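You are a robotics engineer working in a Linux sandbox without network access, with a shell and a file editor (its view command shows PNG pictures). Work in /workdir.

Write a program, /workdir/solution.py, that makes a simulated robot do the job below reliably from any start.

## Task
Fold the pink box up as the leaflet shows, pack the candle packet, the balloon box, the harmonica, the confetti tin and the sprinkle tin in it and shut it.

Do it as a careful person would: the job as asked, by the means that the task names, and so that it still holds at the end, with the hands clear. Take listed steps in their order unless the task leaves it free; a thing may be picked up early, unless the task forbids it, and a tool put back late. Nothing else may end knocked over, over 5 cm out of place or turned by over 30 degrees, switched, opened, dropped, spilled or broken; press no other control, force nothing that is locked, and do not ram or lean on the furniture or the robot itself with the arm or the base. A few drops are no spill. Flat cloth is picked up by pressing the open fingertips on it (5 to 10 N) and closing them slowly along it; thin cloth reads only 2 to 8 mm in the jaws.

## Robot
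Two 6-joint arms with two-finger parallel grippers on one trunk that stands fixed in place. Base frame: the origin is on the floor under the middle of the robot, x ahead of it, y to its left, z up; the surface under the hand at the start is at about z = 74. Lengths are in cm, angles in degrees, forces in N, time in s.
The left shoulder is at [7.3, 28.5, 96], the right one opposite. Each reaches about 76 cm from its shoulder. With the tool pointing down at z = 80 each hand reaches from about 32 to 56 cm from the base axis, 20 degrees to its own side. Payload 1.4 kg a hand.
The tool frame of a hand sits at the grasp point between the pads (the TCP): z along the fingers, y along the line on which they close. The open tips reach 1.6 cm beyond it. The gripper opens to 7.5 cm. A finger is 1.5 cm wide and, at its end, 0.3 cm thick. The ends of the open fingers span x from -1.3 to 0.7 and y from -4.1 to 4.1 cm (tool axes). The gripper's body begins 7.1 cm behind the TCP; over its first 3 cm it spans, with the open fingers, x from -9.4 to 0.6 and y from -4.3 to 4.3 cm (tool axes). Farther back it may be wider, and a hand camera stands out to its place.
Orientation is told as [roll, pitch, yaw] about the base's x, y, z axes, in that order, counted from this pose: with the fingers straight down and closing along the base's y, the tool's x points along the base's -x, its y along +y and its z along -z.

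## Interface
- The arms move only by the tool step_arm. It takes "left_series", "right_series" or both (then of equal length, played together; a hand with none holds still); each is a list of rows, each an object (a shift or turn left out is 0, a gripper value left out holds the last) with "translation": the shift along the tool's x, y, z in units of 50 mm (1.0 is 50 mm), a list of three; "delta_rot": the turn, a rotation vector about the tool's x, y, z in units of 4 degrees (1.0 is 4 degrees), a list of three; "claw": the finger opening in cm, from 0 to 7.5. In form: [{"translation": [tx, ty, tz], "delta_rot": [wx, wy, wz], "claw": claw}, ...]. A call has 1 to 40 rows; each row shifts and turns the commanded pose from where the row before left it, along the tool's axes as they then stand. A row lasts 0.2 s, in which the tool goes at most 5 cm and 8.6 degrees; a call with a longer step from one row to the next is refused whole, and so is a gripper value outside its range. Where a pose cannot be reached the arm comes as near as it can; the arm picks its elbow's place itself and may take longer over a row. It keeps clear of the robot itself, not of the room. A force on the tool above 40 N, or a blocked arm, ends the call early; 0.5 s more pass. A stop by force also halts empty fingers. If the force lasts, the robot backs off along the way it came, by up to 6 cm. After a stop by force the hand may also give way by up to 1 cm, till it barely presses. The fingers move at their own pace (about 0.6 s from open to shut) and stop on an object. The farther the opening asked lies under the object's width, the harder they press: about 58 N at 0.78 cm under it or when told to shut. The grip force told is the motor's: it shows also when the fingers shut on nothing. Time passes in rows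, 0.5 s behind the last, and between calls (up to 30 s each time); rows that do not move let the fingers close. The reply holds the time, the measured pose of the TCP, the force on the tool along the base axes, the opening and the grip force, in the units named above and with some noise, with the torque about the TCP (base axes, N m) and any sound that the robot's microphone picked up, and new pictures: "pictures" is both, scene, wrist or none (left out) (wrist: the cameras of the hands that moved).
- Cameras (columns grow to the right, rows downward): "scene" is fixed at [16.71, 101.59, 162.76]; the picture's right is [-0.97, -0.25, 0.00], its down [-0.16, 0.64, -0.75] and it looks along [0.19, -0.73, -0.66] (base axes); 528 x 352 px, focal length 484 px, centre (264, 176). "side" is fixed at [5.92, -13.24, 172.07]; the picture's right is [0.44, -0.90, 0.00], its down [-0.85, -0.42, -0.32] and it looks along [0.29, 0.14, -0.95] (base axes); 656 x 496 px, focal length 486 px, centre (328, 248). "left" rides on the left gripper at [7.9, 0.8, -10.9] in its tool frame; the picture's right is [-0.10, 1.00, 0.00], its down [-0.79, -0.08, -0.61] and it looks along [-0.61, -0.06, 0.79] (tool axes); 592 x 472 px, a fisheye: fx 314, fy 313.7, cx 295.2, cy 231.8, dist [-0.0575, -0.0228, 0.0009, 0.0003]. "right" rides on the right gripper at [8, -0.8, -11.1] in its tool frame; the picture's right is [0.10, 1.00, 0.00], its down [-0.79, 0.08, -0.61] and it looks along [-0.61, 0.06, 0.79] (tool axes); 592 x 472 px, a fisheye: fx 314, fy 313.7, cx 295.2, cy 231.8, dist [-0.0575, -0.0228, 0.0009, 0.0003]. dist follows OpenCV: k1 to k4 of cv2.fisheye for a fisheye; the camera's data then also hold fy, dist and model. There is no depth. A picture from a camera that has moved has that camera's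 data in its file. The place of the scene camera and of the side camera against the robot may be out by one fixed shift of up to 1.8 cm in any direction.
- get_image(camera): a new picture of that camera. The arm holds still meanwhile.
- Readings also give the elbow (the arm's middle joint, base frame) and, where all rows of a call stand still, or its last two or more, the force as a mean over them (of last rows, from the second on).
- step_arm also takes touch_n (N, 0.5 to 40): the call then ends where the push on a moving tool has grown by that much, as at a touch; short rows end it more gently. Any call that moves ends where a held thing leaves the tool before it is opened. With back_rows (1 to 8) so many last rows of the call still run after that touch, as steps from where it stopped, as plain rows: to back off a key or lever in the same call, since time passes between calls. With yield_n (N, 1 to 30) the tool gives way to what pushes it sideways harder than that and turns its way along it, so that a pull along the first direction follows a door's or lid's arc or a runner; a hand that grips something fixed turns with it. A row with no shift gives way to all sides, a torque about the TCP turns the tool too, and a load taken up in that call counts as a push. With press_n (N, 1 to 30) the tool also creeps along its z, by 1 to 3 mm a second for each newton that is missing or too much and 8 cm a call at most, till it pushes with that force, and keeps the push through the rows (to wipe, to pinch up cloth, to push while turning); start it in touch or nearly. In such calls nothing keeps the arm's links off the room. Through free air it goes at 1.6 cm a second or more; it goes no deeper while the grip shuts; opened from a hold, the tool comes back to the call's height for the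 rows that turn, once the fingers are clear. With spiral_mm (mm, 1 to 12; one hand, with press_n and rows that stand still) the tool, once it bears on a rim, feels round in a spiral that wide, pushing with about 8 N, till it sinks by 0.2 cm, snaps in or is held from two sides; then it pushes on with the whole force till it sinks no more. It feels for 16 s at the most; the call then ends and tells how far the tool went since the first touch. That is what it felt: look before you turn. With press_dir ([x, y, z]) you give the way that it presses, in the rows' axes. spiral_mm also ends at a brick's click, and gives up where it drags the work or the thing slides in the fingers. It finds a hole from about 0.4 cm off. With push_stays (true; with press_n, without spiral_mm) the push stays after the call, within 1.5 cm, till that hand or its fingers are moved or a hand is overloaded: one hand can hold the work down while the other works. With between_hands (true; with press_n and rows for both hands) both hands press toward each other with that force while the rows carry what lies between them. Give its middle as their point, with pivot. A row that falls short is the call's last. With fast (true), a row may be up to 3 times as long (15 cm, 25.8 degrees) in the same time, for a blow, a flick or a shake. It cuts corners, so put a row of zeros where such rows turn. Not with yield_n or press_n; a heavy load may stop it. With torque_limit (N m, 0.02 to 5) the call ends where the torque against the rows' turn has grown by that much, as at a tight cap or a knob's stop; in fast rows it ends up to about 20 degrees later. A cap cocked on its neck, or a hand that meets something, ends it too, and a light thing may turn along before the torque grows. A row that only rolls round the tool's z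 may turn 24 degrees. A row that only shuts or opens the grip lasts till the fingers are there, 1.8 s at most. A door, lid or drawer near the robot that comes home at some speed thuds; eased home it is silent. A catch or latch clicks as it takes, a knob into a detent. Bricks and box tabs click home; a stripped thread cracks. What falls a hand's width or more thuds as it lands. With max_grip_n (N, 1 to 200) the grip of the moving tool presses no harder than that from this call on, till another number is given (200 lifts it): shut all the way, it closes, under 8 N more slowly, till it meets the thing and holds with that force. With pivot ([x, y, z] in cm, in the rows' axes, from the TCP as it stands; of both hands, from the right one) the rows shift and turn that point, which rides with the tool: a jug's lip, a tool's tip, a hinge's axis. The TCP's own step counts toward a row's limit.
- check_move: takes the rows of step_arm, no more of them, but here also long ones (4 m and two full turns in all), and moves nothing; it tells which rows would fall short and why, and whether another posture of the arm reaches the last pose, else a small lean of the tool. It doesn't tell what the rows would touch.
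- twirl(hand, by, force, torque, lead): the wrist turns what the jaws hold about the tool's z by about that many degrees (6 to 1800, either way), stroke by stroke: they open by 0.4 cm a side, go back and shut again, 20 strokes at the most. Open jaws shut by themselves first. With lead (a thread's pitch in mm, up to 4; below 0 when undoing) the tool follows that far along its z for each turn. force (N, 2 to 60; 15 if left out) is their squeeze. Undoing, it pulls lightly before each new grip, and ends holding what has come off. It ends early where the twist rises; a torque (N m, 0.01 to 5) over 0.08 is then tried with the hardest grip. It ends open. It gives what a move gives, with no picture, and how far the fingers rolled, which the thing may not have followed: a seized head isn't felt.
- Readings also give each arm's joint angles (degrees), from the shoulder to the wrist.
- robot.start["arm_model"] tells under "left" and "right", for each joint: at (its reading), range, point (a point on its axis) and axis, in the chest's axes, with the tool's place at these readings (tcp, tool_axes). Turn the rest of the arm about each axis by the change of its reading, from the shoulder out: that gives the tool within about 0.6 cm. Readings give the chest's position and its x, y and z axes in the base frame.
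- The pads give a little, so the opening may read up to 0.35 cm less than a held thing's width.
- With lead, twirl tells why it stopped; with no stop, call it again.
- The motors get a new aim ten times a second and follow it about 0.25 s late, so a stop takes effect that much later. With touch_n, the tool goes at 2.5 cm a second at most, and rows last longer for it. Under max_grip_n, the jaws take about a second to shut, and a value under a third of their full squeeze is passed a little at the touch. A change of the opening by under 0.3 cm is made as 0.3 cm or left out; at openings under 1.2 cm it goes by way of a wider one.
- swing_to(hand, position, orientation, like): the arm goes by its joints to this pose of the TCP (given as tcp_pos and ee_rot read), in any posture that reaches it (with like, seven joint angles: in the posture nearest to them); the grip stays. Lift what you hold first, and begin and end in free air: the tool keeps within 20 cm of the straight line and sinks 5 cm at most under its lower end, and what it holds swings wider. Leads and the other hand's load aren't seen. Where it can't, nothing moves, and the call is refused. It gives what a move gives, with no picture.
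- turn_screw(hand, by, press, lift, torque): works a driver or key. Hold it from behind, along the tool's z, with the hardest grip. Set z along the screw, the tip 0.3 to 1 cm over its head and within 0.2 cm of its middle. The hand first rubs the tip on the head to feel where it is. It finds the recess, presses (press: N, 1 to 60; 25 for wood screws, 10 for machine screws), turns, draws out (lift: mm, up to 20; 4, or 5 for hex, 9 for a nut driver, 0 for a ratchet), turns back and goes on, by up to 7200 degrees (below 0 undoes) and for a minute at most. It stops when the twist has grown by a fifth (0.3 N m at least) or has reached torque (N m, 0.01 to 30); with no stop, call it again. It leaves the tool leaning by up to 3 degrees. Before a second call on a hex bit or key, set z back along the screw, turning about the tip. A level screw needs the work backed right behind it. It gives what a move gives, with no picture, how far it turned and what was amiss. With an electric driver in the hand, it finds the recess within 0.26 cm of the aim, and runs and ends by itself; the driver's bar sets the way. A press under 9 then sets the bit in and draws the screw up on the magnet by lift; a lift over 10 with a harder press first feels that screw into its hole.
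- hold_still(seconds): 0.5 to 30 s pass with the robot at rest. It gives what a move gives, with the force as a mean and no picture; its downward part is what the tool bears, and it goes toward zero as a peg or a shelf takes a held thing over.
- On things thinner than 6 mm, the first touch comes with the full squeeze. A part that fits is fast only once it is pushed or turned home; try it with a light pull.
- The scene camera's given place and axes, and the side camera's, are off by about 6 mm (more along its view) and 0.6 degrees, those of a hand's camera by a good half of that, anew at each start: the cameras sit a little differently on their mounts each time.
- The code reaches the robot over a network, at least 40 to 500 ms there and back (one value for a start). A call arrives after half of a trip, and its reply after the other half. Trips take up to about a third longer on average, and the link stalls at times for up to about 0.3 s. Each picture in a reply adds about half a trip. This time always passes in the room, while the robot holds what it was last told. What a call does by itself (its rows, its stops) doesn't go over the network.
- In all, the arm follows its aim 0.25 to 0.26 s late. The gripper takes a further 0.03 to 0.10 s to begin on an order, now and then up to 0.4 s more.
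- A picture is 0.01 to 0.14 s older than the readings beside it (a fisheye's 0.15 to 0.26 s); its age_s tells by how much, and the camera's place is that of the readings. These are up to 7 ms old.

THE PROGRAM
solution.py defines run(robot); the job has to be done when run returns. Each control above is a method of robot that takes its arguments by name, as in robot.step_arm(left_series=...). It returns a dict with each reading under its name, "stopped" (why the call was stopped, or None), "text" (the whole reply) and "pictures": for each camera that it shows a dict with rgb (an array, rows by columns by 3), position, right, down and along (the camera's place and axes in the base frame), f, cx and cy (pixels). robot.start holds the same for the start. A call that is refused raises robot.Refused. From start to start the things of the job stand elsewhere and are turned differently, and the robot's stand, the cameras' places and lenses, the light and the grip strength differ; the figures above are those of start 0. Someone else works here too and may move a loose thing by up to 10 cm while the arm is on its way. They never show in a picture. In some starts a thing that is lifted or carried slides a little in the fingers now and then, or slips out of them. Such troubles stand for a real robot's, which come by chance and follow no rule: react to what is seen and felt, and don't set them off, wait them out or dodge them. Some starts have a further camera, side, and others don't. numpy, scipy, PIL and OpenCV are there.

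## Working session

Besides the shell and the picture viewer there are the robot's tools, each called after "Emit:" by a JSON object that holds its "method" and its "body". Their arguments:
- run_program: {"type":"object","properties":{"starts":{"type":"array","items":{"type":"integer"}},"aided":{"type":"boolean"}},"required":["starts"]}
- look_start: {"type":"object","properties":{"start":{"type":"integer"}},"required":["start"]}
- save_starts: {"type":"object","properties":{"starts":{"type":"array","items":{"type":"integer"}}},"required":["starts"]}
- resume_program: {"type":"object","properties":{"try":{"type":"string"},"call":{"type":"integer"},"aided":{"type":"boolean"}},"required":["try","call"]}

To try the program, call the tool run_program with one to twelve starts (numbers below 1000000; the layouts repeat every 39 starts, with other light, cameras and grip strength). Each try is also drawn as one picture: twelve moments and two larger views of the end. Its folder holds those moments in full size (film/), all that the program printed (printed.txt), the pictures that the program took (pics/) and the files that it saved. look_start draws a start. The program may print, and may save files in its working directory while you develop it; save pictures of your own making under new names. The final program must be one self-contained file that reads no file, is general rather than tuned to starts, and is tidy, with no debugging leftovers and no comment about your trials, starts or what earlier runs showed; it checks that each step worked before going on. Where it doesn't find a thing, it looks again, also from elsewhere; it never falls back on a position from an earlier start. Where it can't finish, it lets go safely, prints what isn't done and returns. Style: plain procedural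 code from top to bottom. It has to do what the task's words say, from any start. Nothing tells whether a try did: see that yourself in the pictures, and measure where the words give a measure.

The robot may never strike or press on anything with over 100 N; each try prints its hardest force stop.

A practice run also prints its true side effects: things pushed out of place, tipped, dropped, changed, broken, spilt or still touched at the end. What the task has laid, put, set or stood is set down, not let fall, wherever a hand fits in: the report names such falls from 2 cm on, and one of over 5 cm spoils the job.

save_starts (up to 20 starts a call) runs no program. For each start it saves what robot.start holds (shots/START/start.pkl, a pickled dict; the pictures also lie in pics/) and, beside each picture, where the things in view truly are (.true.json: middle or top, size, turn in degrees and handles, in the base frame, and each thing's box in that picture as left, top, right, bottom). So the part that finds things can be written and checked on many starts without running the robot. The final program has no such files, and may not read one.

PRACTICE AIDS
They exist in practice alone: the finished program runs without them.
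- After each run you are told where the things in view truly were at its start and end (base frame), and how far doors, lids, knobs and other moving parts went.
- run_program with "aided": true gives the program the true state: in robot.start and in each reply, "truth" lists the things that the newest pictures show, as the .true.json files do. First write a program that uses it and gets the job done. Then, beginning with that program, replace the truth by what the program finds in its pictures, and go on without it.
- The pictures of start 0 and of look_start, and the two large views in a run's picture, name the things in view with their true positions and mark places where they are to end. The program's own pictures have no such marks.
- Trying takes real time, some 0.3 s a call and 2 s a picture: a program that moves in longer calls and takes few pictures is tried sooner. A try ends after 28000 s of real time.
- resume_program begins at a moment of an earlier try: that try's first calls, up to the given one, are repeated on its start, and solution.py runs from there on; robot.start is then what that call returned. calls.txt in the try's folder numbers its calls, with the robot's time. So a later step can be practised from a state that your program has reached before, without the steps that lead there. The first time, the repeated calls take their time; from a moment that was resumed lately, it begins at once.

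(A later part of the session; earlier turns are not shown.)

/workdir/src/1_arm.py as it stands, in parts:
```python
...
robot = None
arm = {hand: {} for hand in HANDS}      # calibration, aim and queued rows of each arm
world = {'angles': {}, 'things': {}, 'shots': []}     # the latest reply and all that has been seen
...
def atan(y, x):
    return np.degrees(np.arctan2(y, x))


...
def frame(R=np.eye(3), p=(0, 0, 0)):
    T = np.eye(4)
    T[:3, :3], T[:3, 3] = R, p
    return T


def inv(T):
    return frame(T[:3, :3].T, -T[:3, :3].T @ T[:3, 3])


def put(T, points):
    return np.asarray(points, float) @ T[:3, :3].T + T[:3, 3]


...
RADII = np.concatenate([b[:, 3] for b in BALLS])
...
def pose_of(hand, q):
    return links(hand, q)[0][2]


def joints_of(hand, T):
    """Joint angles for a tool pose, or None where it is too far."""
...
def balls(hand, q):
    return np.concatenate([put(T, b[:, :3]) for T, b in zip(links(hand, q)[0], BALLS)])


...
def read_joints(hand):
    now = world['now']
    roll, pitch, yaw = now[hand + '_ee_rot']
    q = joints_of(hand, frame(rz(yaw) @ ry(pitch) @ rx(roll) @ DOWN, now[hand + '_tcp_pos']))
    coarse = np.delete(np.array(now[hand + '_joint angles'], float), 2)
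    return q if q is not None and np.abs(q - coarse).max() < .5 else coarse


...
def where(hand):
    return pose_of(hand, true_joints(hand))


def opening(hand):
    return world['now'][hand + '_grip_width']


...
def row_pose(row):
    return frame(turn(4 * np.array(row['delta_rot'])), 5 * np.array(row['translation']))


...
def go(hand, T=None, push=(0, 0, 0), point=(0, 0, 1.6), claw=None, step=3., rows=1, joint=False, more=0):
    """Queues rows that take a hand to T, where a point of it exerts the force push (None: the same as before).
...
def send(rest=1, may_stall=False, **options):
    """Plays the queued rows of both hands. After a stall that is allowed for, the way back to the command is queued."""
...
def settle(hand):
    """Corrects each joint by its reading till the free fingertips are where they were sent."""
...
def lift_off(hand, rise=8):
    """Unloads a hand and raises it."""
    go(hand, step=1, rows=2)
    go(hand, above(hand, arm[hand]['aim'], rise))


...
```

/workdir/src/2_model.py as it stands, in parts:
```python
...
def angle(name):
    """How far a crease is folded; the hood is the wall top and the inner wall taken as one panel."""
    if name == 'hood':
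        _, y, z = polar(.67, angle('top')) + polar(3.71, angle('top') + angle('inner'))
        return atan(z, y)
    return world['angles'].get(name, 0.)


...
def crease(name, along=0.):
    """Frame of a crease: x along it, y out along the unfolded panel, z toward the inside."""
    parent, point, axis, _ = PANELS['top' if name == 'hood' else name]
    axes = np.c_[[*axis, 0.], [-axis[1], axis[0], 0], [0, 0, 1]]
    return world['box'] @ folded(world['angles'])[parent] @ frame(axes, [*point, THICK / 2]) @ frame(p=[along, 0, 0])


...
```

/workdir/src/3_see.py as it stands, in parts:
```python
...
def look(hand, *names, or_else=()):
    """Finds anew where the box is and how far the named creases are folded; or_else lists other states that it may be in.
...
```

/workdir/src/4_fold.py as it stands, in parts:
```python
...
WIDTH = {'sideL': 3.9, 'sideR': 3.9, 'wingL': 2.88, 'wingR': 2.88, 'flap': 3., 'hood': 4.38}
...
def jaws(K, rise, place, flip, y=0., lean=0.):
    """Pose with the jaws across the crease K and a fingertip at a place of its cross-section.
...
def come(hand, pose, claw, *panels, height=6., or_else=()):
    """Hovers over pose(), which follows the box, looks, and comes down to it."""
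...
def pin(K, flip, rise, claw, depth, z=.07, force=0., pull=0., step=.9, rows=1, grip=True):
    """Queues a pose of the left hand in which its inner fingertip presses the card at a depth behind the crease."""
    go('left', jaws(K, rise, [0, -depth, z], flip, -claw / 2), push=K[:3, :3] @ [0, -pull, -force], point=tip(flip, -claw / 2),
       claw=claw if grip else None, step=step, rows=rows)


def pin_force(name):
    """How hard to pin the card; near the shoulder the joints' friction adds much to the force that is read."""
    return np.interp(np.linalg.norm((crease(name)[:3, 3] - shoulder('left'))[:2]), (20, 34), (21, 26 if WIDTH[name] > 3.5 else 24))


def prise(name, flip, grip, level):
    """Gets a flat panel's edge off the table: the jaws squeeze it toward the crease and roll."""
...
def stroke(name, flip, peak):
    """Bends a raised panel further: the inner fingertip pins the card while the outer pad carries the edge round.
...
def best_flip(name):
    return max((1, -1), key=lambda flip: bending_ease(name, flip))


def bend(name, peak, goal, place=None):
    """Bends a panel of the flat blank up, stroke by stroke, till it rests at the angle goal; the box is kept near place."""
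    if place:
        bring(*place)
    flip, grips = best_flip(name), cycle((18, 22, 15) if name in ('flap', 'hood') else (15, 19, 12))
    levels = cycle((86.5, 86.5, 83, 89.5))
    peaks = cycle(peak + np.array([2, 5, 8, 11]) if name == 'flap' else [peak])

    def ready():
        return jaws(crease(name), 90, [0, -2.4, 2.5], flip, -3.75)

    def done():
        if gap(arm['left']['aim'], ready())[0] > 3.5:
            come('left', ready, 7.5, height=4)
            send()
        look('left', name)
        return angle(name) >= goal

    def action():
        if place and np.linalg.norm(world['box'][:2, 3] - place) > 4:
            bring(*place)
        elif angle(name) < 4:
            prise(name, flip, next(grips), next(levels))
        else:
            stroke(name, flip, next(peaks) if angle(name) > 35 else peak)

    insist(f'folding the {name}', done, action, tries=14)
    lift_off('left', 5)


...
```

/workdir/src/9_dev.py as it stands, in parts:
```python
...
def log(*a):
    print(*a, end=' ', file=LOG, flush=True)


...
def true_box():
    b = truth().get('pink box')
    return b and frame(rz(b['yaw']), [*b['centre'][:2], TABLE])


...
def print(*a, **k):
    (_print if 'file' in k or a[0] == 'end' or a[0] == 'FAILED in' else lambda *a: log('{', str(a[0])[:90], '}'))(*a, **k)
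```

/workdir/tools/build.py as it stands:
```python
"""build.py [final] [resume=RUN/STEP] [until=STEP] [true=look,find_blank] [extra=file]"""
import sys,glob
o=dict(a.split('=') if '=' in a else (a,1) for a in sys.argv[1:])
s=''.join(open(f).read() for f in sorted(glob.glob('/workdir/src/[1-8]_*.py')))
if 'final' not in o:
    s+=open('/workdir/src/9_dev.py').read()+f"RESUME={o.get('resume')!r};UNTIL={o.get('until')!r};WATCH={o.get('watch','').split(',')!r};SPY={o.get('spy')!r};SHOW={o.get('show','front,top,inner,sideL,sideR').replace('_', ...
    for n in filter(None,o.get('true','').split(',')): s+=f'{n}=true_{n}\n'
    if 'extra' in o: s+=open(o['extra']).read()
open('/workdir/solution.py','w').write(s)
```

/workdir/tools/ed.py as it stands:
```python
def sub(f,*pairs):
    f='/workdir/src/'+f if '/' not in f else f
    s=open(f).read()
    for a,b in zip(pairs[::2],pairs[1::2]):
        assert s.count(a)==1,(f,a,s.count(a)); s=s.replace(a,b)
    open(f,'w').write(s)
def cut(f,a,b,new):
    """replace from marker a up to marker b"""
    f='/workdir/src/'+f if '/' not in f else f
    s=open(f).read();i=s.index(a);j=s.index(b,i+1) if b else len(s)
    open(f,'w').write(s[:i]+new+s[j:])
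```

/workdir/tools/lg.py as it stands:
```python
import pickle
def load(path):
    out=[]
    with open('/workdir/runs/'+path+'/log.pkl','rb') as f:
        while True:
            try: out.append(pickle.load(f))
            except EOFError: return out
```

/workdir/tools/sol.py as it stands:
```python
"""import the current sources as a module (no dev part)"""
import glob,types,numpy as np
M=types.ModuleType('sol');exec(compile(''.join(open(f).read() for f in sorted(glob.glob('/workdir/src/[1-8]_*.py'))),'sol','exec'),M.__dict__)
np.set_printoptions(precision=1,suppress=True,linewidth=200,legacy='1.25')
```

View /workdir/tmp/b.png

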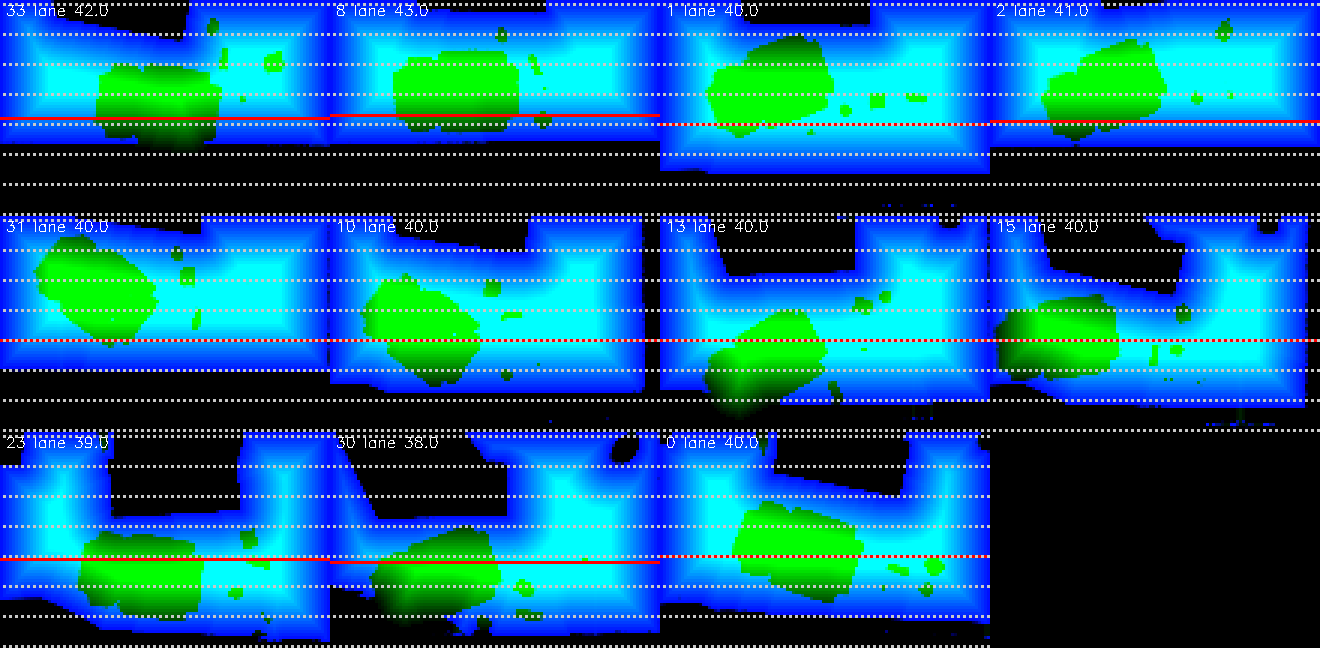

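View /workdir/tmp/a.png

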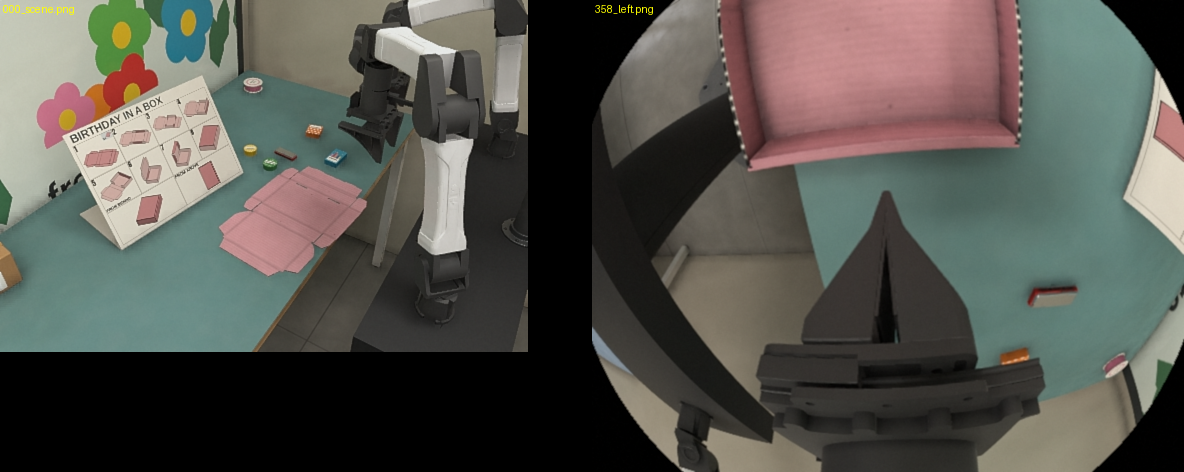

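```bash
cd /workdir && export OMP_NUM_THREADS=1 OPENBLAS_NUM_THREADS=1 && python tools/w.py 118_start1 353 390 wL left | grep -v "F-\?[0-2],-\?[0-2],-\?[0-2] "; echo; python tools/w.py 118_start8 412 456 wR left| grep -v "F-\?[0-2],-\?[0-2],-\?[0-2] "; echo; python tools/w.py 118_start23 296 330 wL,wR left | grep -v "F-\?[0-2],-\?[0-2],-\?[0-2] "; for s in 1 8 33 10 23 13 15 31 0 2; do echo -n "$s: "; grep -E "^(RAISE_S|CREASE_H|CREASE_L)" runs/118_start$s/trace.txt | grep -oE "prise|carry|\] stroke|[a-zA-Z]+=[-0-9]+|^[A-Z_]+" | sed 's/\] stroke//; s/prise/P/; s/carry/C/' | tr '\n' ' ' | sed -E 's/ +/ /g; s/(sL|sR|top|flap|wL|wR)=/\1/g' | cut -c1-420; echo; done
```

```text
353 wL=15 @41.4,14.1/3 l-10.5,17.5,-0.2 F0,0,-23 w7.0  
356 wL=20 @41.4,14.1/3 l-10.8,17.6,-0.2 F0,0,-22 w7.0  
359 wL=24 @42.2,13.8/0 l-10.8,17.3,-0.2 F0,0,-22 w6.8  
362 wL=28 @43.6,13.4/-3 l-10.7,17.1,-0.2 F0,-1,-22 w6.8  
375 wL=13 @40.2,13.8/-1 l-10.7,17.3,-0.2 F0,0,-21 w7.0  
378 wL=21 @40.1,13.8/-1 l-10.7,17.4,-0.1 F1,-1,-22 w6.9  
381 wL=24 @41.1,13.4/-4 l-10.6,17.2,-0.2 F1,0,-22 w6.9  
384 wL=30 @42.3,12.9/-7 l-10.3,17.4,-0.2 F0,-1,-23 w6.7  
388 wL=50 @42.7,12.6/-10 l-10.1,17.2,-0.3 F0,-1,-24 w6.1  

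412 wR=9 @42.6,13.3/-1 l8.8,18.2,-0.4 F7,1,-25 w6.9  
415 wR=17 @42.4,13.3/-1 l9.1,18.0,-0.3 F0,2,-26 w6.9  
418 wR=18 @42.1,13.2/0 l9.1,18.1,-0.4 F0,1,-25 w6.9  
421 wR=24 @40.0,12.8/5 l9.1,18.0,-0.3 F1,0,-25 w6.8  
429 wR=25 @42.5,13.4/-1 l10.3,18.2,7.2 F3,0,0 w7.5  
433 wR=25 @42.5,13.4/-1 l9.2,17.9,-0.3 F0,0,-26 w6.9  
436 wR=26 @39.9,13.1/3 l9.4,17.9,-0.3 F2,2,-25 w6.8  
448 wR=27 @42.7,13.6/-1 l9.1,17.9,-0.3 F-1,0,-25 w6.8  
449 wR=45 @41.5,13.3/3 l12.0,17.8,2.6 F-3,0,1 w7.5  
451 wR=45 @41.5,13.3/3 l9.1,17.9,-0.3 F0,1,-26 w6.2  
454 wR=63 @41.2,13.2/4 l7.8,17.9,-0.3 F0,0,-27 w7.5  

298 wL=15 wR=0 @39.2,14.7/3 l-10.4,17.7,-0.3 F1,-1,-24 w7.0  
301 wL=21 wR=0 @39.1,14.7/4 l-10.1,17.9,-0.3 F1,0,-24 w6.9  
304 wL=39 wR=0 @39.6,14.3/1 l-9.6,17.7,-0.2 F1,-1,-23 w6.5  
313 wL=91 wR=0 @39.6,14.4/1 l10.7,18.0,-0.3 F0,1,-27 w5.0  
314 wL=91 wR=0 @39.6,14.4/1 l10.4,18.0,-0.2 F-1,0,-22 w4.2  
318 wL=91 wR=11 @39.6,14.4/1 l9.3,18.1,-0.3 F0,0,-24 w7.0  
321 wL=91 wR=16 @39.2,14.3/1 l9.2,18.2,-0.3 F0,0,-26 w7.0  
324 wL=91 wR=21 @39.0,14.1/2 l9.1,18.1,-0.3 F-1,0,-27 w6.9  
327 wL=91 wR=36 @36.8,13.4/7 l8.9,17.8,-0.2 F0,0,-25 w6.6  
1: RAISE_SIDES sL-0 P sL11 sL19 sL29 sL35 C sL35 sL35 sL51 sL54 C sL55 sR0 P sR10 sR18 sR24 sR39 sR55 CREASE_HOOD top0 P top6 top10 top20 top25 top35 top49 CREASE_LID flap1 P flap2 P flap2 P flap9 flap16 flap21 flap51 flap62 wL-1 P wL5 wL8 wL8 wL12 wL19 wL23 wL28 wL11 C sL89 wL11 wL20 wL23 wL30 wL50 wL59 

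8: RAISE_SIDES sL0 P sL11 sL20 sL30 C sL30 sL30 sL46 sL53 C sL54 sR1 P sR8 sR15 sR17 sR20 sR27 sR42 C sL54 sR41 sR53 sR54 CREASE_HOOD top0 P top4 top11 top18 top22 top28 top39 top52 CREASE_LID C sL91 flap1 P flap1 P flap3 P flap10 flap15 flap21 flap47 flap55 wL-1 P wL9 wL15 wL23 wL49 wL70 wL92 wR1 P wR4 wR10 wR17 wR18 wR24 wR26 C sL90 wR24 wR27 wR27 C sL91 wR26 wR46 wR64 wR94 

33: RAISE_SIDES sL3 P sL11 sL20 sL31 C sL30 sL30 sL47 sL55 C sL56 sR1 P sR10 sR14 sR15 sR21 sR31 sR47 C sL56 sR47 sR55 CREASE_HOOD top0 P top5 top15 top21 top30 top38 top51 CREASE_LID flap1 P flap1 P flap3 P flap10 flap15 flap18 flap23 flap44 flap60 wL-0 P 

10: RAISE_SIDES sL2 P sL10 sL20 sL29 sL43 sL54 C sL55 sR0 P sR10 sR19 sR24 sR40 sR54 CREASE_HOOD top1 P top4 top13 top20 top31 top39 top56 CREASE_LID flap1 P flap1 P flap2 P flap2 P flap2 P flap2 P flap2 P flap2 P flap1 P flap1 P flap1 P flap2 P flap3 P flap11 flap16 

23: RAISE_SIDES sR1 P sR10 sR16 sR23 sR38 sR54 C sR55 sL3 P sL11 sL12 sL20 sL35 sL50 sL56 CREASE_HOOD top-0 P top7 top19 top29 top37 top51 CREASE_LID flap1 P flap11 flap16 flap24 flap49 flap64 wL-1 P wL9 wL13 wL20 wL38 wL91 wR2 P wR10 wR15 wR20 wR36 wR92 

13: RAISE_SIDES sR1 P sR10 sR19 sR36 sR54 C sR54 sL3 P sL11 sL21 sL35 sL54 CREASE_HOOD top0 P top6 top16 top21 top29 top36 top49 CREASE_LID flap2 P flap12 flap15 flap22 flap51 flap61 wL-0 P wL8 wL13 wL20 wL38 wL86 wL94 wR2 P wR10 wR17 wR21 wR34 wR92 

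15: RAISE_SIDES sL1 P sL9 sL18 sL25 sL40 sL55 C sL55 sR1 P sR10 sR18 sR33 sR49 sR60 CREASE_HOOD top0 P top5 top15 top24 top30 top41 top56 CREASE_LID flap1 P flap1 P flap1 P flap2 P flap2 P flap8 flap14 flap22 flap49 flap61 wL-1 P wL7 wL13 wL19 wL41 wL86 wL38 wL99 wR2 P wR8 wR17 wR20 wR37 wR91 

31: RAISE_SIDES sL3 P sL11 sL18 sL27 sL34 C sL34 sL34 sL53 sL56 C sL57 sR0 P sR9 sR21 sR36 sR55 CREASE_HOOD top0 P top7 top14 top23 top33 top43 top61 CREASE_LID flap1 P flap10 flap17 flap23 flap52 flap62 wL-1 P wL8 wL15 wL21 wL40 wL91 wR2 P wR9 wR17 wR23 wR40 wR92 

0: RAISE_SIDES sL1 P sL10 sL10 sL20 sL35 sL52 sL62 C sL62 sR1 P sR10 sR11 sR20 sR35 sR54 CREASE_HOOD top0 P top7 top15 top23 top32 top44 top60 CREASE_LID flap2 P flap10 flap13 sL89 sR88 flap22 sL89 sR88 flap52 sL89 sR88 flap66 sL89 sR88 sL89 feL=90 sL89 feL=90 wL-1 P sL89 feL=90 wL9 sL89 feL=90 sL89 feL=90 wL10 sL89 feL=90 sL89 feL=90 wL10 sL89 feL=90 sL89 feL=90 wL11 sL89 feL=90 sL89 feL=90 wL11 sL89 feL=90 sL89 feL=90

2: RAISE_SIDES sL1 P sL10 sL18 sL25 sL34 C sL35 sL34 sL54 C sL53 sR1 P sR10 sR18 sR30 sR43 sR55 CREASE_HOOD top0 P top6 top16 top25 top31 top43 top59 
```

```bash
cd /workdir && ls runs/118_start10/*prise.ck | head -8 | tr '\n' ' '; ls runs/118_start8/4[0-2]*.ck runs/118_start13/4[89]*.ck runs/118_start13/pack_all.ck runs/118_start0/2[0-5]*.ck | tr '\n' ' '; cat > dev/p1.py <<'E'

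def say(tag=''):
    t = robot.angles; n = world['now']; B = world['gauge'] @ true_box(); K = B @ inv(world['box']) @ crease(NAME_)
    T = inv(K) @ where('left'); w = opening('left'); tips = sorted(put(T, [[-.2, -w / 2, 1.6], [-.2, w / 2, 1.6]]).tolist(), key=lambda p: p[1])
    log(f"\n{tag}{robot.n} a={t[NAME_]:.1f} lid={t['lid']:.1f} rise={atan(-T[2,2], -T[1,2]):.1f} w={w:.2f} g={n['left_grasp_force']:.0f} in=%.2f,%.2f out=%.2f,%.2f" % (*tips[0][1:], *tips[1][1:]),
        'F', -np.round(K[:3, :3].T @ n['left_contact_force'])[1:], 'box %.2f,%.2f' % tuple(true_box()[:2, 3]))

def rowwise(n=1, **o):
    rows = arm['left']['rows']
    for i in range(0, len(rows), n):
        arm['left']['rows'] = rows[i:i + n]; send(rest=0, **o); say()

def prise2(name, flip, grip, level):
    K, claw, force = crease(name), WIDTH[name] + 2.1, pin_force(name)
    pin(K, flip, level, claw, 1.3, z=1)
    settle('left')
    pin(K, flip, level, claw, 1.3, step=.5)
    pin(K, flip, level, claw, 1.3, force=force, step=.5, rows=6)
    send(); say('down')
    pin(K, flip, level, claw - .9, 1., force=force, step=2, grip=False)
    go('left', push=None, claw=0)
    send(rest=4, max_grip_n=grip); say('grip')
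    rise = 114
    pin(K, flip, rise, opening('left'), 1., force=force, step=.4, rows=8, grip=False)
    rowwise()
    arm['left']['claw'] = opening('left')
    pin(K, flip, rise, claw, 1., z=1.5, step=1)
    pin(K, flip, 90, 7.5, 2.4, z=2.5, step=2)
    send(); say('end')
    go('left', rows=1)
    send(max_grip_n=200, rest=0)

def first():
    global NAME_
    NAME_ = 'flap'
    prise2('flap', best_flip('flap'), 18, 86.5)
    prise2('flap', best_flip('flap'), 30, 86.5)
E
python tools/build.py resume=118_start10/312_prise until=first extra=dev/p1.py
```

```text
runs/118_start10/109_prise.ck runs/118_start10/137_prise.ck runs/118_start10/181_prise.ck runs/118_start10/312_prise.ck runs/118_start10/320_prise.ck runs/118_start10/328_prise.ck runs/118_start10/335_prise.ck runs/118_start10/342_prise.ck runs/118_start0/211_stand_far_side.ck runs/118_start0/217_roll_hood.ck runs/118_start0/240_squeeze_front.ck runs/118_start0/246_catch_tabs.ck runs/118_start13/489_hold_side.ck runs/118_start13/489_shut_lid.ck runs/118_start13/494_push_lid.ck runs/118_start13/497_free_side.ck runs/118_start13/499_hook_front.ck runs/118_start13/pack_all.ck runs/118_start8/402_prise.ck runs/118_start8/408_stroke.ck runs/118_start8/411_stroke.ck runs/118_start8/414_stroke.ck runs/118_start8/417_stroke.ck runs/118_start8/420_stroke.ck runs/118_start8/423_carry.ck 
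```

Emit:
{"method": "resume_program", "body": {"try": "118_start10", "call": 312, "aided": true}}

```text
start 10: the program ran to its end; ended at 788 s after 31 calls; force stops 0; side effects: none; picture: runs/119_start10/film.png
truly, at the start (base frame, cm): pink box middle [41.7, 27.8, 74.1], turned -35.0 degrees; candle packet middle [32.7, -8.4, 74.8], turned -154.0 degrees; pink box inside top [41.8, 27.9, 74.3], turned -35.0 degrees; balloon box middle [57.7, 7.6, 74.9], turned -94.0 degrees; harmonica middle [48.6, 1.2, 74.8], turned 98.0 degrees; confetti tin middle [54.7, -9.2, 74.8], turned 98.0 degrees; sprinkle tin middle [29.2, 3.2, 74.9], turned -69.0 degrees; pink box wall top middle [35.4, 18.8, 74.1], turned to -0.0 degrees (shut 90.0, open 0.0); pink box front wall middle [36.7, 20.7, 74.1], turned to -0.0 degrees (shut 90.0, open 0.0); pink box inner wall middle [34.1, 17.0, 74.1], turned to 0.0 degrees (shut 90.0, open 0.0); pink box left front ear middle [27.2, 27.3, 74.1], turned to 0.0 degrees (shut 90.0, open 0.0); pink box left side middle [32.2, 34.5, 74.1], turned to 0.0 degrees (shut 90.0, open 0.0); pink box right front ear middle [46.1, 13.9, 74.1], turned to 0.0 degrees (shut 90.0, open 0.0); pink box right side middle [51.2, 21.0, 74.1], turned to 0.0 degrees (shut 90.0, open 0.0); pink box back wall middle [46.7, 34.8, 74.1], turned to -0.0 degrees (shut 90.0, open 0.0); pink box left back ear middle [37.2, 41.4, 74.1], turned to 0.0 degrees (shut 90.0, open 0.0)
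truly, at the end (base frame, cm): pink box middle [41.5, 14.6, 74.2], turned 3.0 degrees; candle packet middle [32.9, -19.9, 74.8], turned -68.0 degrees; pink box inside top [41.5, 14.8, 74.3], turned 3.0 degrees; balloon box middle [41.4, -13.8, 74.9], turned -64.0 degrees; harmonica middle [51.5, -13.7, 74.8], turned 18.0 degrees; confetti tin middle [45.4, -23.8, 74.8], turned 109.0 degrees; sprinkle tin middle [45.3, -33.7, 74.9], turned -136.0 degrees; pink box lid flap middle [40.2, 39.0, 74.2], turned to 0.1 degrees (shut 90.0, open 0.0); pink box lid middle [40.6, 31.3, 74.2], turned to -0.0 degrees (shut 90.0, open 0.0); pink box left lid wing middle [30.0, 31.0, 74.2], turned to 0.1 degrees (shut 90.0, open 0.0); pink box right lid wing middle [51.2, 32.1, 74.2], turned to 0.4 degrees (shut 90.0, open 0.0); pink box back wall middle [41.1, 23.2, 74.2], turned to 0.0 degrees (shut 90.0, open 0.0); pink box left back ear middle [31.4, 22.6, 76.1], turned to 0.0 degrees (shut 90.0, open 0.0); pink box right back ear middle [50.7, 23.7, 76.1], turned to 0.2 degrees (shut 90.0, open 0.0); pink box left side middle [31.9, 14.1, 76.1], turned to 89.0 degrees (shut 90.0, open 0.0); pink box right side middle [51.2, 15.1, 76.1], turned to 89.0 degrees (shut 90.0, open 0.0)
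truly, parts that move: pink box wall top turns from 90 (shut) to 0 (open) degrees: -0 at the start, -0 to 95.2 on the way, 90.9 at the end; pink box front wall turns from 90 (shut) to 0 (open) degrees: -0 at the start, -0 to 92.2 on the way, 89.2 at the end; pink box inner wall turns from 90 (shut) to 0 (open) degrees: 0 at the start, -1.3 to 108.7 on the way, 88 at the end; pink box left front ear turns from 90 (shut) to 0 (open) degrees: 0 at the start, 0 to 116 on the way, 89.5 at the end; pink box left side turns from 90 (shut) to 0 (open) degrees: 0 at the start, 0 to 89.5 on the way, 89 at the end; pink box right front ear turns from 90 (shut) to 0 (open) degrees: 0 at the start, 0 to 107.7 on the way, 89.5 at the end; pink box right side turns from 90 (shut) to 0 (open) degrees: 0 at the start, 0 to 92.3 on the way, 89 at the end; pink box back wall turns from 90 (shut) to 0 (open) degrees: -0 at the start, -0.8 to 0.5 on the way, 0 at the end
end 343 {'sL': 89, 'sR': 89, 'feL': 90, 'feR': 90, 'top': 90, 'fr': 89, 'in': 89, 'flap': 1}
```

```bash
cd /workdir; cat $(ls -d runs/* | tail -1)/trace.txt
```

```text
FIRST 312: 
down316 a=0.1 lid=-0.0 rise=87.3 w=5.12 g=0 in=-0.78,-0.41 out=4.33,-0.65 F [  2. -24.] box 41.40,14.80 
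grip317 a=0.1 lid=-0.0 rise=86.7 w=4.00 g=15 in=-0.80,-0.41 out=3.19,-0.64 F [ -1. -21.] box 41.40,14.90 
318 a=4.7 lid=-0.0 rise=90.0 w=3.98 g=15 in=-0.85,-0.31 out=3.13,-0.31 F [  1. -20.] box 41.40,14.90 
319 a=9.1 lid=-0.0 rise=93.3 w=3.97 g=16 in=-0.86,-0.29 out=3.10,-0.06 F [ -1. -21.] box 41.40,14.90 
320 a=13.2 lid=-0.0 rise=96.5 w=3.95 g=14 in=-0.88,-0.28 out=3.05,0.17 F [ -1. -21.] box 41.40,14.90 
321 a=0.1 lid=-0.0 rise=99.0 w=2.48 g=0 in=-0.68,-0.25 out=1.77,0.14 F [  1. -20.] box 41.40,14.90 
322 a=0.1 lid=-0.0 rise=101.7 w=1.25 g=0 in=-0.71,-0.22 out=0.52,0.04 F [  3. -18.] box 41.40,15.00 
323 a=0.1 lid=-0.0 rise=104.3 w=0.08 g=0 in=-0.68,-0.26 out=-0.60,-0.24 F [  3. -19.] box 41.50,15.10 
324 a=0.1 lid=-0.0 rise=107.4 w=0.06 g=0 in=-0.72,-0.28 out=-0.66,-0.26 F [  4. -22.] box 41.50,15.10 
325 a=0.1 lid=-0.0 rise=110.6 w=0.06 g=0 in=-0.79,-0.27 out=-0.73,-0.25 F [  3. -20.] box 41.50,15.10 
end326 a=0.1 lid=-0.0 rise=90.4 w=7.50 g=0 in=-2.33,2.58 out=5.17,2.64 F [-0.  0.] box 41.50,15.00 
down332 a=0.1 lid=-0.0 rise=87.3 w=5.10 g=0 in=-1.00,-0.40 out=4.10,-0.63 F [  1. -24.] box 41.50,15.00 
grip333 a=3.8 lid=-0.0 rise=88.8 w=2.74 g=26 in=0.47,-0.38 out=3.21,-0.44 F [ -0. -23.] box 41.50,15.00 
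334 a=6.9 lid=-0.0 rise=91.9 w=2.74 g=27 in=0.40,-0.28 out=3.14,-0.19 F [ -0. -21.] box 41.50,15.00 
335 a=9.7 lid=-0.0 rise=95.6 w=2.50 g=26 in=0.50,-0.21 out=2.98,0.03 F [ -1. -19.] box 41.50,15.00 
336 a=12.6 lid=-0.0 rise=98.7 w=2.50 g=27 in=0.47,-0.19 out=2.94,0.19 F [ -2. -20.] box 41.50,15.00 
337 a=0.0 lid=-0.0 rise=101.3 w=0.00 g=0 in=0.60,-0.23 out=0.60,-0.23 F [ -0. -17.] box 41.50,15.20 
338 a=0.0 lid=-0.0 rise=104.2 w=0.00 g=0 in=0.54,-0.25 out=0.54,-0.25 F [  0. -17.] box 41.50,15.20 
339 a=0.0 lid=-0.0 rise=107.8 w=0.00 g=0 in=0.50,-0.30 out=0.50,-0.30 F [ -0. -20.] box 41.50,15.20 
340 a=0.0 lid=-0.0 rise=111.4 w=0.00 g=0 in=0.44,-0.30 out=0.44,-0.30 F [ -1. -19.] box 41.50,15.20 
341 a=0.0 lid=-0.0 rise=114.4 w=0.00 g=0 in=0.38,-0.27 out=0.38,-0.27 F [ -3. -16.] box 41.50,15.20 
end342 a=0.1 lid=-0.0 rise=90.6 w=7.50 g=0 in=-1.89,2.50 out=5.61,2.58 F [1. 0.] box 41.50,14.60 
```

```bash
cd /workdir; python - <<'E'
s=open('dev/p1.py').read()
s=s[:s.index('def prise2')]+'''def prise2(name, flip, grip, level, force, pull, d):
    K, claw = crease(name), WIDTH[name] + d + 1.1
    pin(K, flip, level, claw, d + .3, z=1)
    settle('left')
    pin(K, flip, level, claw, d + .3, step=.5)
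    pin(K, flip, level, claw, d + .3, force=force, step=.5, rows=6)
    send(); say('down')
    pin(K, flip, level, claw - .9, d, force=force, pull=pull, step=2, grip=False)
    go('left', push=None, claw=0)
    send(rest=4, max_grip_n=grip); say('grip')
    rise = 114
    pin(K, flip, rise, opening('left'), d, force=force, pull=pull, step=.4, rows=8, grip=False)
    rowwise(2)
    arm['left']['claw'] = opening('left')
    pin(K, flip, rise, claw, d, z=1.5, step=1)
    pin(K, flip, 90, 7.5, 2.4, z=2.5, step=2)
    send(); say('end')
    go('left', rows=1)
    send(max_grip_n=200, rest=0)

def first():
    global NAME_
    NAME_ = 'flap'
    for a in ((24, 86.5, 31, 4, 1.), (24, 87.5, 31, 4, 3.), (28, 87.5, 33, 5, 2.)):
        log('\\n', a)
        prise2('flap', best_flip('flap'), *a)
        if robot.angles['flap'] > 4: break
        look('left')
'''
open('dev/p1.py','w').write(s)
E
python tools/build.py resume=118_start10/312_prise until=first extra=dev/p1.py
```

```text
(no output)
```

Emit:
{"method": "resume_program", "body": {"try": "118_start10", "call": 312, "aided": true}}

```text
start 10: the program ran to its end; ended at 764 s after 12 calls; force stops 0; side effects: none; picture: runs/120_start10/film.png
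truly, at the start (base frame, cm): pink box middle [41.7, 27.8, 74.1], turned -35.0 degrees; candle packet middle [32.7, -8.4, 74.8], turned -154.0 degrees; pink box inside top [41.8, 27.9, 74.3], turned -35.0 degrees; balloon box middle [57.7, 7.6, 74.9], turned -94.0 degrees; harmonica middle [48.6, 1.2, 74.8], turned 98.0 degrees; confetti tin middle [54.7, -9.2, 74.8], turned 98.0 degrees; sprinkle tin middle [29.2, 3.2, 74.9], turned -69.0 degrees; pink box wall top middle [35.4, 18.8, 74.1], turned to -0.0 degrees (shut 90.0, open 0.0); pink box front wall middle [36.7, 20.7, 74.1], turned to -0.0 degrees (shut 90.0, open 0.0); pink box inner wall middle [34.1, 17.0, 74.1], turned to 0.0 degrees (shut 90.0, open 0.0); pink box left front ear middle [27.2, 27.3, 74.1], turned to 0.0 degrees (shut 90.0, open 0.0); pink box left side middle [32.2, 34.5, 74.1], turned to 0.0 degrees (shut 90.0, open 0.0); pink box right front ear middle [46.1, 13.9, 74.1], turned to 0.0 degrees (shut 90.0, open 0.0); pink box right side middle [51.2, 21.0, 74.1], turned to 0.0 degrees (shut 90.0, open 0.0); pink box back wall middle [46.7, 34.8, 74.1], turned to -0.0 degrees (shut 90.0, open 0.0); pink box left back ear middle [37.2, 41.4, 74.1], turned to 0.0 degrees (shut 90.0, open 0.0)
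truly, at the end (base frame, cm): pink box middle [41.4, 14.6, 74.2], turned 3.0 degrees; candle packet middle [32.9, -19.9, 74.8], turned -68.0 degrees; pink box inside top [41.4, 14.7, 74.3], turned 3.0 degrees; balloon box middle [41.4, -13.8, 74.9], turned -64.0 degrees; harmonica middle [51.5, -13.7, 74.8], turned 18.0 degrees; confetti tin middle [45.4, -23.8, 74.8], turned 109.0 degrees; sprinkle tin middle [45.3, -33.7, 74.9], turned -136.0 degrees; pink box lid flap middle [40.3, 38.9, 74.3], turned to 5.3 degrees (shut 90.0, open 0.0); pink box lid middle [40.7, 31.3, 74.2], turned to 0.0 degrees (shut 90.0, open 0.0); pink box left lid wing middle [30.0, 31.0, 74.2], turned to 0.1 degrees (shut 90.0, open 0.0); pink box right lid wing middle [51.3, 32.0, 74.2], turned to 0.4 degrees (shut 90.0, open 0.0); pink box back wall middle [41.0, 23.2, 74.2], turned to -0.0 degrees (shut 90.0, open 0.0); pink box left back ear middle [31.4, 22.7, 76.1], turned to 0.0 degrees (shut 90.0, open 0.0); pink box right back ear middle [50.7, 23.6, 76.1], turned to 0.2 degrees (shut 90.0, open 0.0); pink box left side middle [31.8, 14.1, 76.1], turned to 89.0 degrees (shut 90.0, open 0.0); pink box right side middle [51.1, 15.0, 76.1], turned to 89.0 degrees (shut 90.0, open 0.0)
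truly, parts that move: pink box wall top turns from 90 (shut) to 0 (open) degrees: -0 at the start, -0 to -0 on the way, -0 at the end; pink box front wall turns from 90 (shut) to 0 (open) degrees: -0 at the start, -0 to -0 on the way, -0 at the end; pink box inner wall turns from 90 (shut) to 0 (open) degrees: 0 at the start, 0 to 0 on the way, 0 at the end; pink box left front ear turns from 90 (shut) to 0 (open) degrees: 0 at the start, 0 to 0 on the way, 0 at the end; pink box left side turns from 90 (shut) to 0 (open) degrees: 0 at the start, 0 to 89 on the way, 89 at the end; pink box right front ear turns from 90 (shut) to 0 (open) degrees: 0 at the start, 0 to 0 on the way, 0 at the end; pink box right side turns from 90 (shut) to 0 (open) degrees: 0 at the start, 0 to 89 on the way, 89 at the end; pink box back wall turns from 90 (shut) to 0 (open) degrees: -0 at the start, -0 to -0 on the way, -0 at the end
end 324 {'sL': 89, 'sR': 89, 'feL': 90, 'feR': 90, 'top': 90, 'fr': 89, 'in': 89, 'flap': 1}
```

```bash
cd /workdir; cat $(ls -d runs/* | tail -1)/trace.txt
```

```text
FIRST 312: 
 (24, 86.5, 31, 4, 1.0) 
down317 a=0.1 lid=-0.0 rise=87.5 w=5.14 g=1 in=-0.88,-0.59 out=4.25,-0.82 F [ -0. -30.] box 41.40,14.80 
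grip318 a=0.2 lid=-0.0 rise=86.4 w=4.05 g=20 in=-1.08,-0.59 out=2.96,-0.84 F [ -4. -29.] box 41.40,14.90 
319 a=9.4 lid=-0.0 rise=92.9 w=4.02 g=25 in=-1.14,-0.42 out=2.87,-0.22 F [ -4. -27.] box 41.40,14.90 
320 a=17.5 lid=-0.0 rise=99.5 w=3.78 g=20 in=-1.01,-0.34 out=2.72,0.28 F [ -5. -26.] box 41.40,14.90 
321 a=5.3 lid=-0.0 rise=105.3 w=0.98 g=0 in=-0.27,-0.35 out=0.67,-0.10 F [ -2. -23.] box 41.40,14.70 
322 a=5.3 lid=-0.0 rise=110.8 w=0.00 g=40 in=-0.46,-0.39 out=-0.46,-0.39 F [ -1. -24.] box 41.40,14.80 
end323 a=5.3 lid=0.0 rise=90.7 w=7.50 g=0 in=-1.91,2.57 out=5.59,2.67 F [ 1. -1.] box 41.40,14.60 
```

```bash
cd /workdir && python - <<'E'
import sys;sys.path.insert(0,'tools')
from ed import *
sub('4_fold.py','''    K, claw, force = crease(name), WIDTH[name] + 2.1, pin_force(name)
''','''    K, claw = crease(name), WIDTH[name] + 2.1
    force, pull = (31, 4) if name == 'flap' else (pin_force(name), 2)
''','''    pin(K, flip, level, claw - .9, 1., force=force, step=2, grip=False)''','''    pin(K, flip, level, claw - .9, 1., force=force, pull=pull, step=2, grip=False)''',
'''    pin(K, flip, rise, opening('left'), 1., force=force, step=.4, rows=8, grip=False)''','''    pin(K, flip, rise, opening('left'), 1., force=force, pull=pull, step=.4, rows=8, grip=False)''',
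'''cycle((18, 22, 15) if name in ('flap', 'hood') else (15, 19, 12))''','''cycle({'flap': (24, 28, 20), 'hood': (19, 23, 16)}.get(name, (17, 21, 14)))''')
s=open('dev/p1.py').read()
s=s[:s.index('def prise2')]+'''
_send2 = send
SPLIT = {}
def send(*a, **k):
    if SPLIT and len(arm['left']['rows']) > 16 and np.abs(arm['left']['sag']).max() < .1 and opening('left') < 7.4:
        rows = arm['left']['rows']
        for i in range(0, len(rows), 3):
            arm['left']['rows'] = rows[i:i + 3]; _send2(rest=0, **SPLIT['o']); say()
        return
    _send2(*a, **k)

def first():
    global NAME_
    for NAME_ in ('wingL', 'wingR'):
        name = NAME_; flip = best_flip(name)
        come('left', lambda: jaws(crease(name), 90, [0, -2.4, 2.5], flip, -3.75), 7.5, height=4); look('left', name)
        prise(name, flip, 17, 86.5); look('left', name)
        for k in range(5):
            if angle(name) > 18: SPLIT['o'] = {}
            stroke(name, flip, 160); SPLIT.clear(); look('left', name)
            if angle(name) > 25: break
        lift_off('left', 5)
'''
open('dev/p2.py','w').write(s)
E
python tools/build.py resume=118_start10/312_prise until=first extra=dev/p2.py
```

```text
(no output)
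```

Emit:
{"method": "resume_program", "body": {"try": "118_start10", "call": 312, "aided": true}}

```text
start 10: the program ran to its end; ended at 853 s after 55 calls; force stops 0; side effects: none; picture: runs/121_start10/film.png
truly, at the start (base frame, cm): pink box middle [41.7, 27.8, 74.1], turned -35.0 degrees; candle packet middle [32.7, -8.4, 74.8], turned -154.0 degrees; pink box inside top [41.8, 27.9, 74.3], turned -35.0 degrees; balloon box middle [57.7, 7.6, 74.9], turned -94.0 degrees; harmonica middle [48.6, 1.2, 74.8], turned 98.0 degrees; confetti tin middle [54.7, -9.2, 74.8], turned 98.0 degrees; sprinkle tin middle [29.2, 3.2, 74.9], turned -69.0 degrees; pink box wall top middle [35.4, 18.8, 74.1], turned to -0.0 degrees (shut 90.0, open 0.0); pink box front wall middle [36.7, 20.7, 74.1], turned to -0.0 degrees (shut 90.0, open 0.0); pink box inner wall middle [34.1, 17.0, 74.1], turned to 0.0 degrees (shut 90.0, open 0.0); pink box left front ear middle [27.2, 27.3, 74.1], turned to 0.0 degrees (shut 90.0, open 0.0); pink box left side middle [32.2, 34.5, 74.1], turned to 0.0 degrees (shut 90.0, open 0.0); pink box right front ear middle [46.1, 13.9, 74.1], turned to 0.0 degrees (shut 90.0, open 0.0); pink box right side middle [51.2, 21.0, 74.1], turned to 0.0 degrees (shut 90.0, open 0.0); pink box back wall middle [46.7, 34.8, 74.1], turned to -0.0 degrees (shut 90.0, open 0.0); pink box left back ear middle [37.2, 41.4, 74.1], turned to 0.0 degrees (shut 90.0, open 0.0)
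truly, at the end (base frame, cm): pink box middle [41.0, 14.1, 74.2], turned 0.0 degrees; candle packet middle [32.9, -19.9, 74.8], turned -68.0 degrees; pink box inside top [41.0, 14.3, 74.3], turned 0.0 degrees; balloon box middle [41.4, -13.8, 74.9], turned -64.0 degrees; harmonica middle [51.5, -13.7, 74.8], turned 18.0 degrees; confetti tin middle [45.4, -23.8, 74.8], turned 109.0 degrees; sprinkle tin middle [45.3, -33.7, 74.9], turned -136.0 degrees; pink box right lid wing middle [51.5, 31.0, 74.9], turned to 31.7 degrees (shut 90.0, open 0.0); pink box right back ear middle [50.7, 22.6, 76.1], turned to 0.2 degrees (shut 90.0, open 0.0); pink box lid middle [41.1, 30.8, 74.1], turned to 0.0 degrees (shut 90.0, open 0.0); pink box lid flap middle [41.1, 38.5, 74.2], turned to 0.1 degrees (shut 90.0, open 0.0); pink box back wall middle [41.0, 22.7, 74.2], turned to -0.0 degrees (shut 90.0, open 0.0); pink box right side middle [50.7, 14.1, 76.1], turned to 89.0 degrees (shut 90.0, open 0.0); pink box left lid wing middle [30.7, 31.1, 75.0], turned to 35.8 degrees (shut 90.0, open 0.0); pink box left back ear middle [31.4, 22.7, 76.1], turned to 0.0 degrees (shut 90.0, open 0.0); pink box wall top middle [41.0, 7.7, 78.0], turned to 90.9 degrees (shut 90.0, open 0.0)
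truly, parts that move: pink box wall top turns from 90 (shut) to 0 (open) degrees: -0 at the start, -0 to 90.9 on the way, 90.9 at the end; pink box front wall turns from 90 (shut) to 0 (open) degrees: -0 at the start, -0 to -0 on the way, -0 at the end; pink box inner wall turns from 90 (shut) to 0 (open) degrees: 0 at the start, 0 to 88.1 on the way, 88.1 at the end; pink box left front ear turns from 90 (shut) to 0 (open) degrees: 0 at the start, 0 to 0 on the way, 0 at the end; pink box left side turns from 90 (shut) to 0 (open) degrees: 0 at the start, 0 to 89 on the way, 89 at the end; pink box right front ear turns from 90 (shut) to 0 (open) degrees: 0 at the start, 0 to 0 on the way, 0 at the end; pink box right side turns from 90 (shut) to 0 (open) degrees: 0 at the start, 0 to 89 on the way, 89 at the end; pink box back wall turns from 90 (shut) to 0 (open) degrees: -0 at the start, -0.1 to -0 on the way, -0 at the end
FAILED in first 364 stopped in row 3 (left hand): the arm was blocked (hand on something outside); the commanded pose is
```

```bash
cd /workdir; cat $(ls -d runs/* | tail -1)/trace.txt
```

```text
FIRST 312: [314 @41,15/3] [316 wL=0] prise(wingL) [325 wL=9] stroke(wingL) >46 [328 wL=13 @40,15/3] stroke(wingL) >54 [331 wL=21] stroke(wingL) 
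333 a=29.1 lid=0.0 rise=91.9 w=5.89 g=10 in=-2.92,-0.23 out=2.96,-0.04 F [ -5. -21.] box 41.00,14.90 
334 a=46.7 lid=0.0 rise=99.9 w=5.31 g=1 in=-2.77,-0.23 out=2.46,0.68 F [ -5. -21.] box 41.00,14.90 
335 a=66.2 lid=0.0 rise=111.0 w=4.62 g=0 in=-2.59,-0.17 out=1.72,1.49 F [ -6. -18.] box 41.00,14.90 
336 a=76.1 lid=0.0 rise=123.3 w=3.50 g=0 in=-1.29,-0.09 out=1.63,1.83 F [ -7. -12.] box 41.30,14.70 
337 a=35.9 lid=0.0 rise=126.8 w=5.09 g=0 in=-0.20,-0.05 out=3.87,3.00 F [ -0. -12.] box 41.70,14.40 
338 a=35.9 lid=0.0 rise=122.0 w=7.42 g=0 in=-0.18,-0.08 out=6.10,3.85 F [ -1. -13.] box 41.70,14.40 
339 a=35.9 lid=0.0 rise=104.4 w=7.47 g=0 in=-0.82,0.03 out=6.38,1.88 F [-0. -4.] box 42.20,14.30 
340 a=35.9 lid=0.0 rise=89.9 w=7.50 g=0 in=-0.71,1.46 out=6.76,1.44 F [1. 0.] box 42.20,14.30 
341 a=35.9 lid=0.0 rise=90.1 w=7.50 g=0 in=-0.60,2.48 out=6.87,2.48 F [-0.  0.] box 42.20,14.30 >115 [342 wL=37 @41,14/-2] [345 @42,14/-2] [347 wR=1 @42,15/-2] prise(wingR) [353 wR=6 @41,14/-2] stroke(wingR) >40 [356 wR=12 @41,14/-1] stroke(wingR) >52 [359 wR=20] stroke(wingR) 
361 a=23.2 lid=0.0 rise=88.2 w=5.95 g=10 in=-3.77,-0.65 out=2.18,-0.84 F [ -5. -20.] box 41.80,14.20 
362 a=38.2 lid=0.0 rise=94.7 w=5.63 g=5 in=-3.85,-0.64 out=1.76,-0.18 F [ -5. -20.] box 41.80,14.20 
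363 a=59.9 lid=0.0 rise=105.4 w=4.93 g=0 in=-3.58,-0.66 out=1.17,0.64 F [ -6. -18.] box 41.70,14.10 <STOP 364 stopped in row 3 (left hand): the arm was blocked (hand on something o> 
FAILED stopped in row 3 (left hand): the arm was blocked (hand on something outside); the commanded pose is now the measured one ['first', 'wrap', 'stroke', 'send', 'send', 'send'] recover 
```

```bash
cd /workdir && export OMP_NUM_THREADS=1 OPENBLAS_NUM_THREADS=1 && grep -ohE "[a-z_]+\([a-zA-Z ]+\) <STOP [0-9]+ [^>]*|[a-z_]+ <STOP [0-9]+ [^>]*" runs/118_*/trace.txt | grep -v "held thing\|swing" | cut -c1-120; grep -c "robot's body" runs/118_*/trace.txt | grep -v ":0"; cat > tmp/tk.py <<'E'
import sys,pickle,glob;sys.path.insert(0,'/workdir/tools')
from sol import *
from lg import load
# replay the commands of a run and list, for calls that met the body, the offending commanded poses
for run in sys.argv[1:]:
    L=[e for e in load(run) if e[0]=='call'];cmd={}
    seen=0
    for i,e in enumerate(L):
        r=e[4]
        if e[2]=='swing_to': cmd[e[3]['hand']]=M.frame(M.Rotation.from_euler('xyz',e[3]['orientation'],degrees=True).as_matrix()@M.DOWN,e[3]['position'])
        if e[2]!='step_arm': continue
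        why=[str(v) for k,v in r.items() if 'out of reach' in k]
        for h in M.HANDS:
            if h+'_series' in e[3]:
                P=[]
                for row in e[3][h+'_series']: cmd[h]=cmd[h]@M.row_pose(row);P.append(cmd[h])
                if why and 'body' in why[0] and seen<2:
                    seen+=1;print(run,e[1],why[0][:230])
                    for k,T in enumerate(P[:14]):
                        q=M.joints_of(h,T);b=M.balls(h,q);j=np.argmin(b[7:,0]-M.RADII[7:])+7
                        if k>4:print(' ',k+1,T[:3,3],q,'ball',j,b[j],'%.1f'%(b[j,0]-M.RADII[j]))
        if r.get('stopped'):
            M.world['now']=r
            for h in M.HANDS: cmd[h]=M.pose_of(h,M.read_joints(h))
E
python tmp/tk.py 118_start0
```

```text
stroke(sideL) <STOP 60 stopped in row 9 (left hand): the force on the tool passed its limit a
stroke(sideR) <STOP 96 stopped in row 7 (left hand): the force on the tool passed its limit a
stroke(sideL) <STOP 83 stopped in row 8 (left hand): the force on the tool passed its limit a
sweep_ear(L) <STOP 112 stopped in row 16 (left hand): the force on the tool passed its limit 
stroke(sideR) <STOP 143 stopped in row 12 (left hand): the force on the tool passed its limit 
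runs/118_start0/trace.txt:1
118_start0 309 row 10 (row 10: the arm would meet the robot's body; short by 0.7 cm and 2.0 degrees)
  6 [24.4 31.1 74.7] [-14.7  18.9 147.3  21.4  92.4  77.8] ball 13 [22.3 38.4 83.7] 20.1
  7 [23.5 31.2 74.5] [-14.7  19.6 147.7  22.1  93.4  77.6] ball 13 [21.7 38.4 83.6] 19.5
  8 [22.5 31.2 74.3] [-14.7  20.2 148.2  22.8  94.5  77.3] ball 13 [21.1 38.4 83.5] 18.9
  9 [21.5 31.3 74.2] [-14.7  20.9 148.6  23.6  95.5  77.2] ball 13 [20.5 38.4 83.4] 18.3
  10 [20.6 31.4 74. ] [-14.7  21.5 149.   24.3  96.5  77.2] ball 13 [19.9 38.4 83.4] 17.7
  11 [20.6 31.4 74. ] [-14.7  21.5 149.   24.3  96.5  77.2] ball 13 [19.9 38.4 83.4] 17.7
118_start0 317 row 9 (row 9: the arm would meet the robot's body; short by 0.8 cm and 2.0 degrees)
  6 [23.8 31.  74.8] [-15.   17.4 149.4  20.5  92.3  78.7] ball 13 [21.5 38.2 83.8] 19.3
  7 [22.9 31.  74.6] [-15.   18.  149.8  21.2  93.2  78.5] ball 13 [20.9 38.2 83.7] 18.7
  8 [22.  31.1 74.5] [-15.   18.5 150.2  21.8  94.1  78.3] ball 13 [20.4 38.2 83.6] 18.2
  9 [21.1 31.1 74.3] [-15.   19.1 150.6  22.5  95.1  78.1] ball 13 [19.8 38.2 83.6] 17.6
  10 [20.2 31.2 74.2] [-15.   19.7 151.   23.2  96.   78.1] ball 13 [19.3 38.2 83.5] 17.1
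  11 [20.2 31.2 74.2] [-15.   19.7 151.   23.2  96.   78.1] ball 13 [19.3 38.2 83.5] 17.1
```

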